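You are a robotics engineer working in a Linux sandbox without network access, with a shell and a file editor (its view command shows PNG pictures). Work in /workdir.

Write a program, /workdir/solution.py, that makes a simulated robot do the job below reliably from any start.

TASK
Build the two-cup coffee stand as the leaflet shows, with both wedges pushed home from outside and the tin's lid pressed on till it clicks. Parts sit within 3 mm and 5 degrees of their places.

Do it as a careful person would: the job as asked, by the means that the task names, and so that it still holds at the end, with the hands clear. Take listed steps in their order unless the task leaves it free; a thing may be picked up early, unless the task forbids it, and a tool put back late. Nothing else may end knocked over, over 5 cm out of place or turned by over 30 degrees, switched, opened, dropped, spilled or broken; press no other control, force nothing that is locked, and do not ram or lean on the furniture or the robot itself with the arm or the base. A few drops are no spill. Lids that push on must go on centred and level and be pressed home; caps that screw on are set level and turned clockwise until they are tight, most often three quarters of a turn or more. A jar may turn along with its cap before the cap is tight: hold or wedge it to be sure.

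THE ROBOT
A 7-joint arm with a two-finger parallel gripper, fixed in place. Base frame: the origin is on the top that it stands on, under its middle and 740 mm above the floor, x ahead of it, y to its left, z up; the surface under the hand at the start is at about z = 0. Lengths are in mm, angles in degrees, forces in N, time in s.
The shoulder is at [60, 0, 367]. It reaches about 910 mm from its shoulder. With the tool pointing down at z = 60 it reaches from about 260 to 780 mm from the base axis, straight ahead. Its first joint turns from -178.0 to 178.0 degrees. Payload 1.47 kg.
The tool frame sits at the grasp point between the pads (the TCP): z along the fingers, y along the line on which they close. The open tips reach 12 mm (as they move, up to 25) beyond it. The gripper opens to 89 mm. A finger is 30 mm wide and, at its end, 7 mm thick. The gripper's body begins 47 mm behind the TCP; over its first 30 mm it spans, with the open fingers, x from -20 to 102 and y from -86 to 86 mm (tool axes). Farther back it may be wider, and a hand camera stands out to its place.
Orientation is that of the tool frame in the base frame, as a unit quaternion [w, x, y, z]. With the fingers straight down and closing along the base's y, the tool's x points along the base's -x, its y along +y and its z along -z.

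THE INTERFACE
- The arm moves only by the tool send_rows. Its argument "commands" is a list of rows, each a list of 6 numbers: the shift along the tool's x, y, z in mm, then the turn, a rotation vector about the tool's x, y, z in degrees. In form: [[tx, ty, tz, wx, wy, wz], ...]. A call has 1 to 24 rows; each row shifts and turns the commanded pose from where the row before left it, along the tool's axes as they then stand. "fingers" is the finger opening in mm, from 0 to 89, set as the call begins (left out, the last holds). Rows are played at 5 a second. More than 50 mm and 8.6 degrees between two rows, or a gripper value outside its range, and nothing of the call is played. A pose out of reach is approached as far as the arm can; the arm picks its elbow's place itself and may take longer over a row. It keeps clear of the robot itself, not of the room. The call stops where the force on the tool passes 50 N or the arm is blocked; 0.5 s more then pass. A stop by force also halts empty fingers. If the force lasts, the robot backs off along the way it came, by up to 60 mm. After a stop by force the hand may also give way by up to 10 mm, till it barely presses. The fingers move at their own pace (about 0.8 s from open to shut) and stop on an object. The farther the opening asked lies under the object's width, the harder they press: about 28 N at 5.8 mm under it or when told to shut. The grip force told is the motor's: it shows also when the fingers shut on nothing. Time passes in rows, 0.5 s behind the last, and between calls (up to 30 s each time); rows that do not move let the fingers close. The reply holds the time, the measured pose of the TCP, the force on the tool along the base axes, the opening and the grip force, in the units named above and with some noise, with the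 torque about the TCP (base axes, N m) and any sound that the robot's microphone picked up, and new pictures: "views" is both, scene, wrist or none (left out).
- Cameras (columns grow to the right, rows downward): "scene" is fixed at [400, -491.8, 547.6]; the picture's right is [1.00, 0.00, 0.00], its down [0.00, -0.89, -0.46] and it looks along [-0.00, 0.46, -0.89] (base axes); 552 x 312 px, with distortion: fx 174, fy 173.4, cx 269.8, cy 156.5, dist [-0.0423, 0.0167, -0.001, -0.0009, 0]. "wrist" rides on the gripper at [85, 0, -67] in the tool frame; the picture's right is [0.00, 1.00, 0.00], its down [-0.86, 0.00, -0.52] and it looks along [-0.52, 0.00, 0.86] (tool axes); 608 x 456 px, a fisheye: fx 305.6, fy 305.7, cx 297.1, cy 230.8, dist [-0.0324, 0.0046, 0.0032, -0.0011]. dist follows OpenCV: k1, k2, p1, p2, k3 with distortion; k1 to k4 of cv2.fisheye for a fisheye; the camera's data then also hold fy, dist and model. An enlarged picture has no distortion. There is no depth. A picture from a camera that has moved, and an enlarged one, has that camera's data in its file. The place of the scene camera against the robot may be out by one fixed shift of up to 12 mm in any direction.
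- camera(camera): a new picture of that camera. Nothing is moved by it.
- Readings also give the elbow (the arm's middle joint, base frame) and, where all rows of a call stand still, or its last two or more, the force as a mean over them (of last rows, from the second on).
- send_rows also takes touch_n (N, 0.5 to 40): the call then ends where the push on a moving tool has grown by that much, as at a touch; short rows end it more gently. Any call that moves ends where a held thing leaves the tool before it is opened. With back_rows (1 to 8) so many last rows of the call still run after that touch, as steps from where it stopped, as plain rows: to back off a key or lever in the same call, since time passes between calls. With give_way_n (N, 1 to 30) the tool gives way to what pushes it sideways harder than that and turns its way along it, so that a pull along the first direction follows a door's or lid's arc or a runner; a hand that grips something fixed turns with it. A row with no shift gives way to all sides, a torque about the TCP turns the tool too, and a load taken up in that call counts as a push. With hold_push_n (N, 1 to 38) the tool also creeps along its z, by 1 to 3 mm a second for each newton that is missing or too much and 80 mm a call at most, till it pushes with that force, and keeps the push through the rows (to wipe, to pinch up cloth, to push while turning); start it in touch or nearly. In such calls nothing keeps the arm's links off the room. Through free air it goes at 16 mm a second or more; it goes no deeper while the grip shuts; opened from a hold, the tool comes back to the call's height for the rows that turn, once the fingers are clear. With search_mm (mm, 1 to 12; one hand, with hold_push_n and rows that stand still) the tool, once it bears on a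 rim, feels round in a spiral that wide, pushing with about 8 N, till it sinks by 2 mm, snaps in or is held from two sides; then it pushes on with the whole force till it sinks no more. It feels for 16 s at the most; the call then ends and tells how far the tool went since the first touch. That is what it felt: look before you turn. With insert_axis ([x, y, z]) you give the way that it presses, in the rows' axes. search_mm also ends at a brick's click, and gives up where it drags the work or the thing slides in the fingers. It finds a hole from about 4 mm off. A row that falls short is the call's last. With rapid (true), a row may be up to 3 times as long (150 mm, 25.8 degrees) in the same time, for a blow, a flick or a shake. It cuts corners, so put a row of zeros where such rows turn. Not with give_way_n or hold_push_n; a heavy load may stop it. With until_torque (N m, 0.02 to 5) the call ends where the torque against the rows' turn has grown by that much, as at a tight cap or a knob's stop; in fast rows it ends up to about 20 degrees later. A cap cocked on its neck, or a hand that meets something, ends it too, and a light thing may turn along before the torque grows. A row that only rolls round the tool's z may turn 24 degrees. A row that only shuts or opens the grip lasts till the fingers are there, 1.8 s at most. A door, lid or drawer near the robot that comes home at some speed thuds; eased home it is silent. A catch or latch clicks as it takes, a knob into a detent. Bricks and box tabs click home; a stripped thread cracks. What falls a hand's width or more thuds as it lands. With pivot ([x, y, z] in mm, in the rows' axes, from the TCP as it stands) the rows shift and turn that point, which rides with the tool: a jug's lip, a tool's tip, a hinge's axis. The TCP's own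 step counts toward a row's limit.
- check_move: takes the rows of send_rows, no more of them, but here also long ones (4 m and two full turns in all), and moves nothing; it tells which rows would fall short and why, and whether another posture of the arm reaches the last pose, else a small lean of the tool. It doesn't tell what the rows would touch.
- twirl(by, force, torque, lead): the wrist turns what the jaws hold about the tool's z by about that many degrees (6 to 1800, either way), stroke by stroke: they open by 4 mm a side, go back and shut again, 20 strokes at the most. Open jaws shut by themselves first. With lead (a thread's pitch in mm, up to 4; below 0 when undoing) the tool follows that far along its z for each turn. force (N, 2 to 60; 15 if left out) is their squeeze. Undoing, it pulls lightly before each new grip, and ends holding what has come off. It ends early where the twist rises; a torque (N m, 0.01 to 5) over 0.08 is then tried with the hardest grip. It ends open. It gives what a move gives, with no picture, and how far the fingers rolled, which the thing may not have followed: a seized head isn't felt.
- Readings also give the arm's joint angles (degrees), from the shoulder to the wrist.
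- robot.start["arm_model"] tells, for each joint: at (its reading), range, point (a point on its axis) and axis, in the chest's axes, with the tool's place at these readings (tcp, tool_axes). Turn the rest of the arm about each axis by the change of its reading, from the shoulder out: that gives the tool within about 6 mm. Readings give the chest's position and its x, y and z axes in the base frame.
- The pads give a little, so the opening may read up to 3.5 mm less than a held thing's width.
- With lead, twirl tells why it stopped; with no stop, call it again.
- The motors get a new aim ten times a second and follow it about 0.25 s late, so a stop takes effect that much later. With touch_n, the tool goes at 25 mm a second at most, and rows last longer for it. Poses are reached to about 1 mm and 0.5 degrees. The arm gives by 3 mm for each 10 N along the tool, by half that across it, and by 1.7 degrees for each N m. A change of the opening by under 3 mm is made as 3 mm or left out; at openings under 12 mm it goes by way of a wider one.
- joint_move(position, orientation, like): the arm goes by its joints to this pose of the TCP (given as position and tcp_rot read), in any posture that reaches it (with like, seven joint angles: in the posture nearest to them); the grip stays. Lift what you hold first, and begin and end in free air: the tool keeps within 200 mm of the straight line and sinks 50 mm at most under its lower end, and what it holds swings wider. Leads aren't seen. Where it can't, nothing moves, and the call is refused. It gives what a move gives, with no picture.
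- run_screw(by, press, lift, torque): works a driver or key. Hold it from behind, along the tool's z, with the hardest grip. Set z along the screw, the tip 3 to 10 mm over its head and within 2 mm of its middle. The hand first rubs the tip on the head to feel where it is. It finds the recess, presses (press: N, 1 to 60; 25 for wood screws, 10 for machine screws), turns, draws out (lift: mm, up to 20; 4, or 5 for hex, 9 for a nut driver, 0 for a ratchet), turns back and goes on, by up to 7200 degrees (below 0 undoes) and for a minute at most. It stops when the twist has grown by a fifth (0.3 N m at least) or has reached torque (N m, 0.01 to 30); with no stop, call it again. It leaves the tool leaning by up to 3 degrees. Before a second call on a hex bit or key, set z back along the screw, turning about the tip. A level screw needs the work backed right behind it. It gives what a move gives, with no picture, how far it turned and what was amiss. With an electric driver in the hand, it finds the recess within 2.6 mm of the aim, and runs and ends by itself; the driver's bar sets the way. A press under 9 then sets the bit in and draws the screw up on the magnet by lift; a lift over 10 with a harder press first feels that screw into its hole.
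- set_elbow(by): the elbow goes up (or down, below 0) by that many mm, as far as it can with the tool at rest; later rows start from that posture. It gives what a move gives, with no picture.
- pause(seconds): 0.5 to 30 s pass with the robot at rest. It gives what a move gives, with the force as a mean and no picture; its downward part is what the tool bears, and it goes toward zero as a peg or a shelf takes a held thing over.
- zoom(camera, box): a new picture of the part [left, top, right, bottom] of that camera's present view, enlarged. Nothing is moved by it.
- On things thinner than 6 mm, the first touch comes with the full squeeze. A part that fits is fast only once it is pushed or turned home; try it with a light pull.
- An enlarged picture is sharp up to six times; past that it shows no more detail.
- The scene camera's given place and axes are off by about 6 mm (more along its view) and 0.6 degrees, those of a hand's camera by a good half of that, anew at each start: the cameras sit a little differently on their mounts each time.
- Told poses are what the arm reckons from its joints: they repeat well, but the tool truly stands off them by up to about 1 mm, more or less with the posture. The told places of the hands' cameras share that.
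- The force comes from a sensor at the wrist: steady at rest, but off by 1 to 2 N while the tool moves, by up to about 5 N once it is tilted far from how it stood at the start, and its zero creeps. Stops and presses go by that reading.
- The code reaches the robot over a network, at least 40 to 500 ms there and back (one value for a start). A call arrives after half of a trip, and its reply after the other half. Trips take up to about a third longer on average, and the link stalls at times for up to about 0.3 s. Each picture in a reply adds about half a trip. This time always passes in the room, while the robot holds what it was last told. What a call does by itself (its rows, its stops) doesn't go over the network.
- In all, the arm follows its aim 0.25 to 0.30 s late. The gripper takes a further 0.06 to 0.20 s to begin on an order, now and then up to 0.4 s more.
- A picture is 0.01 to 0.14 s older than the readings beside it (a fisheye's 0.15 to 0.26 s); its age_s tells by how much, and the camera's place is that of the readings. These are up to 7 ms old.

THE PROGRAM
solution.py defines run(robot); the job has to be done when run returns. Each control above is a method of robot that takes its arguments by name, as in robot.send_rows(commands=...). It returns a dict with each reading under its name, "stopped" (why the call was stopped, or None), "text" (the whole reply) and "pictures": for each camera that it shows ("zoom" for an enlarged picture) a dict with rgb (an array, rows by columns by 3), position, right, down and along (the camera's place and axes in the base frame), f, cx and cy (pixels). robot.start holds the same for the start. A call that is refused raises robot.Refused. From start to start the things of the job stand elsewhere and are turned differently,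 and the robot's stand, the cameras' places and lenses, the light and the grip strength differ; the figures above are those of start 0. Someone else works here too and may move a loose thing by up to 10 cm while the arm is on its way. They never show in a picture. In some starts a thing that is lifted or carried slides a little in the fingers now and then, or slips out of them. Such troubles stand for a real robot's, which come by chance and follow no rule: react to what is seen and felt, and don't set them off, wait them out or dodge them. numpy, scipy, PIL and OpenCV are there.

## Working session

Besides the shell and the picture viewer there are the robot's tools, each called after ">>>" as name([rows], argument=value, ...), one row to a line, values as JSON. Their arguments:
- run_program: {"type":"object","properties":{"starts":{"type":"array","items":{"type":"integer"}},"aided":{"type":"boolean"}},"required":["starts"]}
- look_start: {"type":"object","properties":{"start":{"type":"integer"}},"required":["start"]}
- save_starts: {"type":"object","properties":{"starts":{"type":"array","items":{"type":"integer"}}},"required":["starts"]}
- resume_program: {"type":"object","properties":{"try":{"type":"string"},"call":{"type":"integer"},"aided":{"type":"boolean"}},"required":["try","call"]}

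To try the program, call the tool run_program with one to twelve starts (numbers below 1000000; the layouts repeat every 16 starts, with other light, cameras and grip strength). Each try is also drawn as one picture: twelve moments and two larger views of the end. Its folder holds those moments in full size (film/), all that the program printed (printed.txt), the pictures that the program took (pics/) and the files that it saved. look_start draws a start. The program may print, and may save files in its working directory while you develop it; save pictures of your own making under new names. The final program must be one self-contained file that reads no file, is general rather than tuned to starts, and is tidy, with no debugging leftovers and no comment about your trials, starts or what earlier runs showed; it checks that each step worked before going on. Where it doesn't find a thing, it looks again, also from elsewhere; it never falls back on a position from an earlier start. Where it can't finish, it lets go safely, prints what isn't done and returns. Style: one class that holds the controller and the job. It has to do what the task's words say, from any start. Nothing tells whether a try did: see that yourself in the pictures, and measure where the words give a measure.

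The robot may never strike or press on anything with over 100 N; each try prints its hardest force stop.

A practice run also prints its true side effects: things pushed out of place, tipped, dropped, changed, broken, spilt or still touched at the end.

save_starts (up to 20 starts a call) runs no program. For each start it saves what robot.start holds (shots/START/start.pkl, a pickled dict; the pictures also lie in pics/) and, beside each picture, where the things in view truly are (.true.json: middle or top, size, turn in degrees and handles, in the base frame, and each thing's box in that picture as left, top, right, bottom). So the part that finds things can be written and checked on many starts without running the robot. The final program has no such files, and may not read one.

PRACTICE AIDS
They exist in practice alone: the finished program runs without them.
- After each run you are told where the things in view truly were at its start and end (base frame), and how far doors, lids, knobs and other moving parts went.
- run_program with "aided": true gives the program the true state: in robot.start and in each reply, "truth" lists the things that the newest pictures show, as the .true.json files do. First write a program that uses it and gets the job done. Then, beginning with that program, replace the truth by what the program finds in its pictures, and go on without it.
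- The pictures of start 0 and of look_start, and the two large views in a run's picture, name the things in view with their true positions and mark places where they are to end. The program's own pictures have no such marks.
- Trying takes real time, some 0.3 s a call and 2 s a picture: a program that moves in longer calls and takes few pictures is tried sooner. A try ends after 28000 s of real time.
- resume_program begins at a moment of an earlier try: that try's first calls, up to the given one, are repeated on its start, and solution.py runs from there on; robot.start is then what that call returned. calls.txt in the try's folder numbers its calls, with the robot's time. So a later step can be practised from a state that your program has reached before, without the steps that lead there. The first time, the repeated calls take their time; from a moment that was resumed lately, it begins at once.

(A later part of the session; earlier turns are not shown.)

```bash
cd /workdir && ls && wc -l src/* && cat src/a_geometry.py
```

```text
__pycache__
basic.py
bench1.py
bench2.py
bench3.py
ed.py
eng.py
final.py
ikk.py
kin.py
log.sh
m1.py
m2.py
m3.py
m4.py
m5.py
m6.py
m7.py
m8.py
m9.py
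mk.sh
off2.py
offline.py
pics
runs
sheet.py
shots
solution.py
src
st.py
start0
tmp
tools.py
   498 src/a_geometry.py
   161 src/b2_colour.py
   118 src/b_vision.py
   486 src/c_class.py
   535 src/d_job.py
   135 src/dev.py
    56 src/dev_aided.py
    21 src/dev_collect.py
    62 src/dev_run.py
    30 src/dev_x1.py
    29 src/dev_x2.py
    17 src/dev_x3.py
    17 src/dev_x4.py
    33 src/dev_x5.py
     4 src/z_run.py
  2202 total
"""Builds the two-cup coffee stand.

Every part is found by its colour, then measured by fitting its edges to enlarged pictures of the wrist camera,
which is first calibrated on the stand's base. A part is measured again in the hand, felt into its seat, and
checked in a last picture. Lengths are in mm, angles in degrees; poses are 4 x 4 matrices in the base frame.
"""
from functools import lru_cache
from itertools import product
from types import SimpleNamespace as Record

import cv2
import numpy as np
from numpy.linalg import inv, norm
from scipy.ndimage import gaussian_filter1d
from scipy.optimize import minimize
from scipy.spatial import ConvexHull
from scipy.spatial.transform import Rotation


# ---------------------------------------------------------------- poses

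def rotated(rotation, position=(0, 0, 0)):
    T = np.eye(4)
    T[:3, :3], T[:3, 3] = rotation.as_matrix(), position
    return T


def pose(x=0, y=0, z=0, yaw=0, pitch=0, roll=0):
    return rotated(Rotation.from_euler("ZYX", [yaw, pitch, roll], degrees=True), (x, y, z))


def twist(six):
    """The pose made of a shift and a rotation vector."""
    return rotated(Rotation.from_rotvec(six[3:], degrees=True), six[:3])


def untwist(T):
    return np.r_[T[:3, 3], Rotation.from_matrix(T[:3, :3]).as_rotvec(degrees=True)]


def apply(T, points):
    return np.asarray(points, float) @ T[:3, :3].T + T[:3, 3]


def shifted(T, by):
    T = T.copy()
    T[:3, 3] += by
    return T


def raised(T, by):
    return shifted(T, [0, 0, by])


def between(A, B, share):
    return A @ twist(share * untwist(inv(A) @ B))


def turned(T, frame, angle):
    """The pose, turned about the z axis of a frame."""
    return frame @ pose(yaw=angle) @ inv(frame) @ T


def yaw_of(T):
    return np.degrees(np.arctan2(T[1, 0], T[0, 0]))


def tilt_of(T):
    return np.degrees(np.arccos(np.clip(T[2, 2], -1, 1)))


def wrap(angle):
    return (angle + 180) % 360 - 180


def unit(vectors):
    return vectors / (norm(vectors, axis=-1, keepdims=True) + 1e-12)


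def pointing_down(yaw, lean=0):
    """The tool's attitude: camera towards yaw + 180, wrist leaning towards the camera's side."""
    return pose(yaw=yaw, pitch=-lean) @ np.diag([-1., 1., -1., 1.])


def rows_along(start, goal, pace):
    """The rows of send_rows for a straight move."""
    step = untwist(inv(start) @ goal)
    count = int(max(1, np.ceil(norm(step[:3]) / pace), np.ceil(norm(step[3:]) / 8)))
    stops = [between(start, goal, i / count) for i in range(count + 1)]
    return [untwist(inv(a) @ b).tolist() for a, b in zip(stops, stops[1:])]


# ---------------------------------------------------------------- shapes

def ring(radius, z, x=0, y=0, sides=48):
    angles = np.arange(sides) * 2 * np.pi / sides
    return np.c_[x + radius * np.cos(angles), y + radius * np.sin(angles), np.full(sides, z)]


def lathe(*profile, sides=48):
    return np.vstack([ring(radius, z, sides=sides) for radius, z in profile])


def rect(x0, x1, y0, y1, z, chamfer=0):
    c = chamfer
    corners = [(x0 + c, y0), (x1 - c, y0), (x1, y0 + c), (x1, y1 - c), (x1 - c, y1), (x0 + c, y1), (x0, y1 - c),
               (x0, y0 + c)]
    return np.array([(x, y, z) for x, y in corners[::1 if chamfer else 2]], float)


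def box(x0, x1, y0, y1, z0, z1, chamfer=0):
    return np.vstack([rect(x0, x1, y0, y1, z0, chamfer), rect(x0, x1, y0, y1, z1, chamfer)])


def prism(profile, half_width):
    return np.array([(x, side * half_width, z) for x, z in profile for side in (-1, 1)], float)


def depth_outside(points, planes):
    return (points @ planes[:, :3].T + planes[:, 3]).max(axis=1)


def solid(pieces, rims=(), step=1.5):
    """A shape of convex pieces and rims of holes, with points along its edges and the faces that meet there."""
    edges, planes = [], []
    for owner, corners in enumerate(pieces):
        hull = ConvexHull(corners)
        planes.append(np.unique(hull.equations.round(4), axis=0))
        normals = hull.equations[:, :3]
        for face, (triangle, neighbours) in enumerate(zip(hull.simplices, hull.neighbors)):
            for opposite, other in enumerate(neighbours):
                if other > face and normals[face] @ normals[other] < 0.9999:
                    a, b = corners[np.delete(triangle, opposite)]
                    edges.append([*a, *b, *normals[face], *normals[other], owner])
    for rim in rims:
        up = unit(np.cross(rim[0] - rim.mean(0), rim[1] - rim.mean(0)))
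        edges += [[*a, *b, *up, *unit(np.cross(up, b - a)), -1] for a, b in zip(rim, np.roll(rim, -1, 0))]
    edges = np.array(edges)
    counts = np.maximum(1, np.round(norm(edges[:, 3:6] - edges[:, :3], axis=1) / step)).astype(int)
    share = np.concatenate([(np.arange(n) + 0.5) / n for n in counts])[:, None]
    edges = np.repeat(edges, counts, axis=0)
    points = edges[:, :3] * (1 - share) + edges[:, 3:6] * share
    keep = np.ones(len(points), bool)
    for owner, piece in enumerate(planes):
        keep &= np.isin(edges[:, 12], (owner, -1)) | (depth_outside(points, piece) > 0.2)
    edges, corners = edges[keep], np.vstack(pieces)
    middle = (corners.min(0) + corners.max(0)) / 2
    volumes = [ConvexHull(piece).volume for piece in pieces]
    centre = np.average([piece.mean(0) for piece in pieces], axis=0, weights=volumes)
    return Record(points=points[keep], along=unit(edges[:, 3:6] - edges[:, :3]), face=edges[:, 6:9],
                  other_face=edges[:, 9:12], rim=edges[:, 12] < 0, planes=planes, pieces=pieces, corners=corners,
                  middle=middle, radius=norm(corners - middle, axis=1).max(), centre=centre)


def lowest(shape, T):
    return apply(T, shape.corners)[:, 2].min()


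def highest(shape, T):
    return apply(T, shape.corners)[:, 2].max()


def grounded(shape, T):
    """The pose with the same attitude in which the shape stands on the floor, its middle over the origin."""
    return shifted(T, -np.r_[apply(T, shape.middle)[:2], lowest(shape, T)])


def apart(shape, A, B):
    """How far the shape's middle goes from one pose to the other."""
    return norm(apply(A, shape.middle) - apply(B, shape.middle))


def hidden(points, eye, planes, margin):
    """Which points the convex piece, grown by margin, hides from the eye."""
    slope = (eye - points) @ planes[:, :3].T
    cut = (margin - points @ planes[:, :3].T - planes[:, 3]) / np.where(np.abs(slope) < 1e-9, 1e-9, slope)
    return np.where(slope < 0, cut, 0).max(1).clip(min=0) < np.where(slope >= 0, cut, 1).min(1).clip(max=1)


def gap(shape_a, A, shape_b, B, enough):
    """About how far two shapes are apart, up to enough."""
    least = enough
    if norm(apply(A, shape_a.middle) - apply(B, shape_b.middle)) > shape_a.radius + shape_b.radius + enough:
        return least
    for one, other, T in ((shape_a, shape_b, inv(B) @ A), (shape_b, shape_a, inv(A) @ B)):
        points = apply(T, one.points[::1 + len(one.points) // 700])
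        for corners, planes in zip(other.pieces, other.planes):
            near = points[((points > corners.min(0) - least) & (points < corners.max(0) + least)).all(1)]
            if len(near):
                least = min(least, depth_outside(near, planes).min())
    return least


def tip_reach(opening):
    """How far the finger tips stand beyond the TCP."""
    return 55 * np.sqrt(1 - (0.645 - (89 - opening) / 110) ** 2) - 29.6


@lru_cache(None)
def hand_shape(opening, with_camera=True):
    tip, y = tip_reach(opening), opening / 2
    linkage = [(y + 2, tip - 42), (y + 16, tip - 42), (y + 43, tip - 72), (y + 43, tip - 86), (30, -95), (20, -55)]
    finger = [box(-15, 15, y, y + 7, tip - 42, tip), box(-9, 9, y + 7, y + 12.5, tip - 45, tip - 10),
              prism(linkage, 13)[:, [1, 0, 2]]]
    pieces = finger + [piece * [1, -1, 1] for piece in finger]
    pieces.append(np.vstack([rect(-23, 23, -51, 51, -49), rect(-36, 36, -54, 54, -150), rect(-38, 38, -38, 38, -170)]))
    if with_camera:
        pieces += [prism([(36, -135), (36, -115), (72, -78), (92, -62), (104, -72), (112, -95), (90, -108)], 16),
                   box(-62, -33, -22, 22, -128, -84), lathe((46, -170), (46, -295), sides=12)]
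    return solid(pieces, step=5)


def fingertips_shape():
    """The tips of the wide open fingers, exact enough to calibrate the camera on."""
    finger = [box(-14, 14, 44.9, 47, -24, 10.7), box(-15, 15, 47, 52.7, -24, 11.2), box(-9, 9, 52.7, 57.5, -24, 1.5)]
    shape = solid(finger + [piece * [1, -1, 1] for piece in finger], step=0.7)
    x, y, z = shape.points[:, 0], np.abs(shape.points[:, 1]), shape.points[:, 2]
    backs, ends = (np.abs(x) > 10) & (y > 52.6) & (z > 3), (y > 47.1) & (z > 11.1)
    pads = (y < 45) & ((z > 10.6) | (x < 0) & (z > -18))
    for name in ("points", "along", "face", "other_face", "rim"):
        setattr(shape, name, getattr(shape, name)[backs | ends | pads])
    return shape


# The parts' own axes are those they have on the stand: x to its back, z up.
def base_shape():
    rims = [ring(36.5, 0, -18, y) for y in (-10, 80)] + [rect(4.4, 39.6, y - 9.6, y + 9.6, 0) for y in (-65, 135)]
    rims += [ring(28.2, 0, -24, -126), ring(5.8, 0, 40, -126, 24)]
    return solid([box(-67.5, 67.5, -165, 165, -25, 0, 8)], rims)


def board_shape():
    rims = [ring(26.5, 14, -15.5, y) for y in (-45, 45)] + [rect(1, 30, y - 9.6, y + 9.6, 14) for y in (-100, 100)]
    return solid([box(-57.5, 57.5, -130, 130, 0, 14, 7)], rims + [rect(35, 42, -20.5, 20.5, 14)])


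def upright_shape():
    pieces = [box(-17, 17, -9, 9, -16, 0), prism([(-29, 0), (-29, 23), (-17, 51.5), (29, 51.5), (29, 0)], 9),
              box(-17, 29, -9, 9, 51.5, 107),
              prism([(-17, 107), (-29, 137), (-29, 161.5), (11.5, 161.5), (11.5, 107)], 9),
              box(11.5, 20.6, -9, 9, 107, 133.4), box(20.6, 29, -9, 9, 107, 161.5),
              np.vstack([box(-23, 5, -9, 9, 161.5, 199), rect(-20.5, 2.5, -6.5, 6.5, 203)])]
    hole = np.array([(-14.6, 9, 174.3), (-14.6, 9, 189.3), (-3.6, 9, 189.3), (-3.6, 9, 174.3)])
    return solid(pieces, [hole, hole[::-1] * [1, -1, 1]])


def wedge_shape():
    blade = [prism([(-1, 0), (-1, 12.8), (29.1, 0), (29.1, 9.6)], 5.1), prism([(36.2, 0), (36.2, 7.1)], 3)]
    return solid([box(-15.8, -0.2, -6.8, 6.8, 0.2, 23.8), np.vstack(blade)], step=1)


def crest_shape():
    arc = [(45 * np.cos(a), 7.4 + 39.7 * np.sin(a)) for a in np.linspace(0, np.pi, 15)]
    return solid([prism([(-45, 0), (45, 0)] + arc, 3)[:, [1, 0, 2]], box(-3, 3, -20, 20, -12, 0)])


def cup_shape():
    section = ring(2.9, 0, sides=12)
    handle = [apply(pose(-27 - 19 * np.sin(a), 0, 33 + 17 * np.cos(a), pitch=90 - np.degrees(a)), section)
              for a in np.linspace(0.1, np.pi - 0.1, 13)]
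    return solid([lathe((27.5, 0), (28, 58)), np.vstack(handle)], [ring(24.9, 58)])


def sock_shape():
    handle = np.vstack([ring(r, x, 9, 0, 16) for r, x in ((4, -40), (6, -43), (6, -77), (4, -80))])[:, [2, 1, 0]]
    bag = lathe((21.6, 0), (18.7, -30), (16, -55), (11.3, -77), (4.4, -91), sides=24)
    return solid([lathe((27, 0), (27, 3.4), (24.8, 4.5)), handle, bag], [ring(19.4, 4.5)])


SHAPES = {
    "base": base_shape(),
    "dish": solid([lathe((34, 0), (35, 15))], [ring(31.9, 15)]),
    "cup": cup_shape(),
    "tin": solid([lathe((27, 0), (27, 62))], [ring(23.9, 62)]),
    "scoop": solid([lathe((3.5, 0), (5, 2.5), (5, 81), sides=24),
                    lathe((17, -5), (15, 5), (8, 11), (0.5, 12), sides=32)[:, [2, 1, 0]] + [0, 0, 98]]),
    "lid": solid([lathe((28, 6), (28, 10.2)), lathe((8, 10.2), (10.1, 26.2), (3, 28), sides=24),
                  lathe((23, 0), (23.5, 6))]),
    "upright": upright_shape(),
    "rail": solid([box(-4, 4, -126, 126, 20, 48), box(-4, 4, -90.5, 90.5, 0, 20), box(-4, 4, 109.5, 126, 0, 20),
                   box(-4, 4, -126, -109.5, 0, 20)]),
    "board": board_shape(),
    "wedge": wedge_shape(),
    "crest": crest_shape(),
    "collar": solid([lathe((30, 12), (30, 21)), lathe((24.7, 0), (26, 12))], [ring(22.9, 21), ring(22.9, 0)[::-1]]),
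    "sock": sock_shape(),
    "parts rack": solid([box(-20, 100, -140, 140, -12, 10)], step=5),
    "sock rack": solid([box(-34, 34, -100, 100, -12, 0), box(-34, 34, -100, -84, -110, -12),
                        box(-34, 34, 84, 100, -110, -12)], step=5),
    "robot": solid([box(-142, 150, -142, 232, 62, 112), lathe((70, 112), (70, 430), sides=16) + [60, 0, 0]], step=8),
    "leaflet and wall": solid([prism([(130, -12), (250, 310), (330, 310), (330, -12)], 225) - [0, 80, 0],
                               box(315, 330, -1100, 400, -12, 800)], step=20),
}
FINGERTIPS = fingertips_shape()
ROUND = ("dish", "tin", "lid", "collar")
FLAT = ("base", "board", "parts rack", "sock rack")
LOOSE = ("board", "lid", "tin", "cup", "cup", "dish", "dish", "collar", "collar", "wedge", "wedge")

# The turns that are tried when a kind is measured near where it is thought to lie.
TURNS = {**dict.fromkeys(ROUND, (0,)), **dict.fromkeys(("cup", "sock"), (0, 4, -4, 8, -8)),
         "wedge": (0, 8, -8, 16, -16), "board": np.arange(-10.5, 10.6, 1.5)}

BASE_TOP = 27.8
SHOULDER = np.array([60., 0., 367.])

# The points of the table over which the camera looks for things.
SCAN = [(270, y) for y in (150, -100, -350, -600)]

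# The racks and what they hold, seen from the rack.
RACKS = {
    "full parts rack": [("parts rack", pose()), ("rail", pose()),
                        ("scoop", pose(70, -112, -7)), ("crest", pose(70, -40, 12.5)),
                        ("upright", pose(65, 35, 10.5)), ("upright", pose(65, 100, 10.5))],
    "full sock rack": [("sock rack", pose()), ("sock", pose(y=-43)), ("sock", pose(y=43))],
}
SHAPES.update({rack: solid([apply(T, piece) for kind, T in held for piece in SHAPES[kind].pieces])
               for rack, held in RACKS.items()})

# Each part's kind and its place, seen from the middle of the base's top, in the leaflet's order.
STEPS = [
    ("dish", pose(-18, 80, -3.3)), ("dish", pose(-18, -10, -3.3)),
    ("cup", pose(-18, 80, -0.2)), ("cup", pose(-18, -10, -0.2)),
    ("tin", pose(-24, -126, -8)),
    ("scoop", pose(40, -126, -18)), ("lid", pose(-24, -126, 48)),
    ("upright", pose(22, -65, 0)), ("upright", pose(22, 135, 0)),
    ("rail", pose(38, 35, 113.5)),
    ("board", pose(-2.5, 35, 161.5)),
    ("wedge", pose(12.9, 144, 175.5, -90)), ("wedge", pose(12.9, -74, 175.5, 90)),
    ("crest", pose(36, 35, 175.5)),
    ("collar", pose(-18, 80, 163.5)), ("collar", pose(-18, -10, 163.5)),
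    ("sock", pose(-18, 80, 184.5)), ("sock", pose(-18, -10, 184.5)),
]

# What each kind goes into, if not the base.
HOLDERS = {"cup": "dish", "lid": "tin", "wedge": "upright", "crest": "board", "collar": "board", "sock": "collar"}
WITH_PLAY = ("cup", "sock")

# The turns with which a kind fits its seat. One that fell may go in askew first, to be taken anew from there.
SPINS = {**dict.fromkeys((*ROUND, "scoop"), range(0, 360, 30)), **dict.fromkeys(("upright", "rail", "crest"), (0, 180)),
         "sock": (0, 20, -20, 40, -40)}
FRONTED = ("scoop", "upright", "sock")

# How a kind goes in: from what height over its seat, below what height nothing can catch it any more, the height of
# its leading end in its own axes, the push that sends it home, and how far the hand may lean then.
FITS = {kind: Record(**dict(zip(("depth", "inside", "lead", "push", "lean"), values))) for kind, values in {
    "dish": (3.5, 1.8, 0, 4, 8),
    "cup": (12, 5, 0, 4, 33),
    "tin": (8, 5, 0, 8, 33),
    "scoop": (18, 14, 0, 6, 68),
    "lid": (6, 4.5, 0, 38, 8),
    "upright": (16, 11, -16, 10, 68),
    "rail": (48, 15, 10, 10, 100),
    "board": (42, 30, 0, 10, 8),
    "wedge": (2, 0, 0, 3, 8),
    "crest": (12, 8, -12, 10, 68),
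    "collar": (12, 2.5, 0, 10, 8),
    "sock": (92, 10, 0, 4, 68),
}.items()}

# Where a part that catches is tried next, beside its seat. The rail's ends are out of sight while it is held.
SEARCH = [(0, 0), (0, 0), *ring(0.8, 0, sides=6)[:, :2], *ring(1.6, 0, sides=10)[:, :2]]
RAIL_SEARCH = SEARCH + [(0, side * y) for y in range(3, 14, 2) for side in (-1, 1)]


# ---------------------------------------------------------------- grips

AROUND = range(0, 360, 15)
SKEWS = (0, 20, -20)
LEANS = (0, -12, 12, -22, 22, -30, 30, -38, 38, -46, 46, -54, -62)


def pinches(points, width, depths, yaws, cost=0, leans=LEANS, skews=(0,), about=pose(), drop=0):
    """Ways to pinch a part at points where it is so wide, with the finger tips so far past the point.

    The yaws turn round the z axis of about. A skew pinch closes aslant, and turns the part by so much. Where the
    fingers reach below a flange, the part has to drop the last bit into its seat.
    """
    ways = product(np.reshape(points, (-1, 3)), enumerate(yaws), enumerate(depths), leans, skews)
    return [Record(frame=pose(*point) @ about @ pose(yaw=yaw + skew), width=width, depth=depth, lean=lean, drop=drop,
                   aligned=pose(*point, skew) @ inv(pose(*point)),
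                   cost=cost + abs(lean) / 3 + 8 * shallow + 4 * rank * (len(yaws) == 2) + 2 * abs(skew))
            for point, (rank, yaw), (shallow, depth), lean, skew in ways]


def board_pinches():
    """The web between the board's holes, with the hand upright or leaning; or the open fingers' tips on its top."""
    found = pinches((-15.5, 0, 8), 46, (6,), (180, 0), leans=(0,))
    for (x, z, lean), side in product(((6, 9.5, 25), (9, 11, 35), (10.5, 12.5, 45)), (-1, 1)):
        found += pinches((-15.5 + side * x, 0, z), 46, (0,), (90 - 90 * side,), 2 * side + 2, (lean,))
    for x, lean in product((20, 36), (15, 25, 35, 42)):
        found += pinches((x, 0, 17 + 15 * np.sin(np.radians(lean))), 87, (0,), (180, 0), 25 + x / 5, (lean,))
    return found


# The first pinch of each kind is the usual one; the others are for a part that is hemmed in or has fallen over.
PINCHES = {
    "dish": pinches((0, 0, 13), 70, (8.7,), AROUND),
    "cup": pinches((0, 0, 42), 56, (12,), (0, 180)) + pinches((0, 0, 42), 56, (12, 4), AROUND, 30),
    "tin": pinches((0, 0, 44), 54, (12,), AROUND),
    "scoop": (pinches((3.1, 0, 97), 16, (19,), (90, -90))
              + pinches((0, 0, 46), 10, (8, 4), AROUND, 30)
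              + pinches([(0, 0, 66), (0, 0, 12)], 10, (4,), AROUND, 50, LEANS[:5])
              + pinches((-1, 0, 98), 34, (8, 4), (0, 180), 50, LEANS[:5])),
    "lid": pinches((0, 0, 22), 20, (10,), AROUND) + pinches((0, 0, 8), 56, (8,), AROUND, 50),
    "upright": (pinches((-9, 0, 185), 18, (15,), (180, 0))
                + pinches((-9, 0, 180), 28, (12,), (90, -90), 30)
                + pinches((6, 0, 85), 46, (12, 3), (90, -90), 25)
                + pinches([(3, 0, 125), (3, 0, 85), (3, 0, 45)], 18, (12, 0), (180, 0), 25)
                + pinches([(0, 0, 150), (0, 0, 12)], 58, (12, 3), (90, -90), 40)
                + pinches((0, 0, -17), 34, (8,), (90, -90), 60)),
    "rail": (pinches((0, 30, 38), 8, (16,), (-90,)) + pinches((0, -30, 38), 8, (16,), (90,))
             + pinches((0, 0, 24), 48, (4,), (0, 180), 20, about=pose(roll=90))
             + pinches([(0, 60, 24), (0, -60, 24)], 48, (4,), (0, 180), 30, about=pose(roll=90))),
    "board": board_pinches(),
    "wedge": (pinches((-8, 0, 14), 14, (11.5,), (180, 0), skews=SKEWS)
              + pinches((-8, 0, 25), 16, (10.5, 6), (90, -90), 12, skews=SKEWS)
              + pinches([(-17, 0, 18), (1, 0, 18)], 14, (8,), (180, 0), 14, skews=SKEWS)
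              + pinches([(19, 0, 7), (28, 0, 7)], 10, (5,), (180, 0), 16, skews=SKEWS)),
    "crest": (pinches((0, 0, 30), 6, (16, 4), (90, -90))
              + pinches((0, 0, 26), 83, (4,), (0, 180), 30)
              + pinches((0, 0, 17.5), 59, (4,), (0, 180), 20, about=pose(roll=90))),
    "collar": pinches((0, 0, 17), 60, (10, 4), AROUND, drop=6),
    "sock": (pinches((-60, 0, 9), 12, (19, 9), (180, 0))
             + pinches((-58, 0, 9), 12, (8,), AROUND, 20, about=pose(pitch=90))
             + pinches((0, 0, 2), 54, (6,), AROUND, 30, drop=18)),
}


def grips_for(kind, T):
    """The ways to hold a part that lies at T, each as deep as the surface under it allows; the best first.

    Those that are not final serve only to fetch it to a better spot, or to set it upright.
    """
    grips, floor = [], max(0, lowest(SHAPES[kind], T))
    for number, pinch in enumerate(PINCHES[kind]):
        frame = T @ pinch.frame
        slant = abs(frame[2, 1])
        if slant > 0.7:
            continue
        down = unit(frame[2, 1] * frame[:3, 1] - [0, 0, 1])
        frame[:3, :3] = np.c_[np.cross(frame[:3, 1], down), frame[:3, 1], down]
        opening = min(89, pinch.width + (16 if slant < 0.2 else 9))
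        height = (frame[2, 3] - floor - 1.5 - max(0, slant - 0.02) * (opening / 2 + 7)) / -down[2]
        sine, cosine = abs(np.sin(np.radians(pinch.lean))), np.cos(np.radians(pinch.lean))
        depth = min(pinch.depth, height / (sine + cosine))
        if slant > 0.1 and depth < 3:
            continue
        aside = np.sign(pinch.lean) * max(0, 15 - (height - depth * cosine) / (sine + 1e-9))
        tool = inv(T) @ frame @ pose(pitch=-pinch.lean) @ pose(-aside, 0, depth - tip_reach(pinch.width - 2))
        final = 180 - tilt_of(tool) < FITS[kind].lean and np.allclose(pinch.aligned, pose())
        grips.append(Record(T=tool, aligned=pinch.aligned, width=pinch.width, opening=opening, lean=pinch.lean,
                            number=number, drop=pinch.drop, final=final,
                            cost=pinch.cost + 30 * (not final) + 40 * slant))
    return sorted(grips, key=lambda grip: grip.cost)


def fits_round(kind, grip):
    """Whether the hand meets the part with its pads only. The board is held inside its holes, or pressed on."""
    return kind == "board" or gap(hand_shape(grip.width + 3), grip.T, SHAPES[kind], grip.aligned, 1) > 0.3


def way_down(shape, T, grip):
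    """How to let go of a part, turned about its pinch, so that it comes to rest as upright as it can; and the cost."""
    if tilt_of(T) < 10:
        return grounded(shape, pose(yaw=yaw_of(T))), 0
    poses = [grounded(shape, T @ grip.T @ pose(pitch=turn) @ inv(grip.T)) for turn in range(0, 360, 5)]
    heights, count = [apply(at, shape.centre)[2] for at in poses], len(poses)

    def settled(i):
        lower = min(i % count, (i - 1) % count, (i + 1) % count, key=heights.__getitem__)
        return lower if lower == i else settled(lower)

    options = []
    for i, at in enumerate(poses):
        hand, lean = hand_shape(grip.width), 180 - tilt_of(at @ grip.T)
        drop = max(0, 1.5 - lowest(hand, at @ grip.T), 10 - apply(at @ grip.T, hand.pieces[-3])[:, 2].min())
        tilt = max(tilt_of(poses[settled(i + slack)]) for slack in (-2, 0, 2))
        if lean < 66:
            options.append((tilt + drop + abs(wrap(5 * (i - settled(i)))) / 4 + lean / 10, i, drop))
    cost, i, drop = min(options)
    return raised(poses[i], drop), cost


@lru_cache(None)
def rests(kind):
    """The attitudes in which a kind can lie on a level surface."""
    if kind == "board":
        return [pose()]
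    shape, found = SHAPES[kind], []
    hull = ConvexHull(shape.corners).equations
    heights = -(hull[:, :3] @ shape.centre + hull[:, 3])
    for height, down in sorted(zip(heights, hull[:, :3]), key=lambda pair: pair[0]):
        foot = shape.centre + height * down
        if kind in ROUND:
            down = np.array([norm(down[:2]), 0, down[2]])
        if depth_outside(foot[None], hull)[0] < 0.2 and all(down @ other < 0.93 for other in found):
            found.append(down)
    return [grounded(shape, rotated(Rotation.align_vectors([[0, 0, -1]], [down])[0])) for down in found]
```

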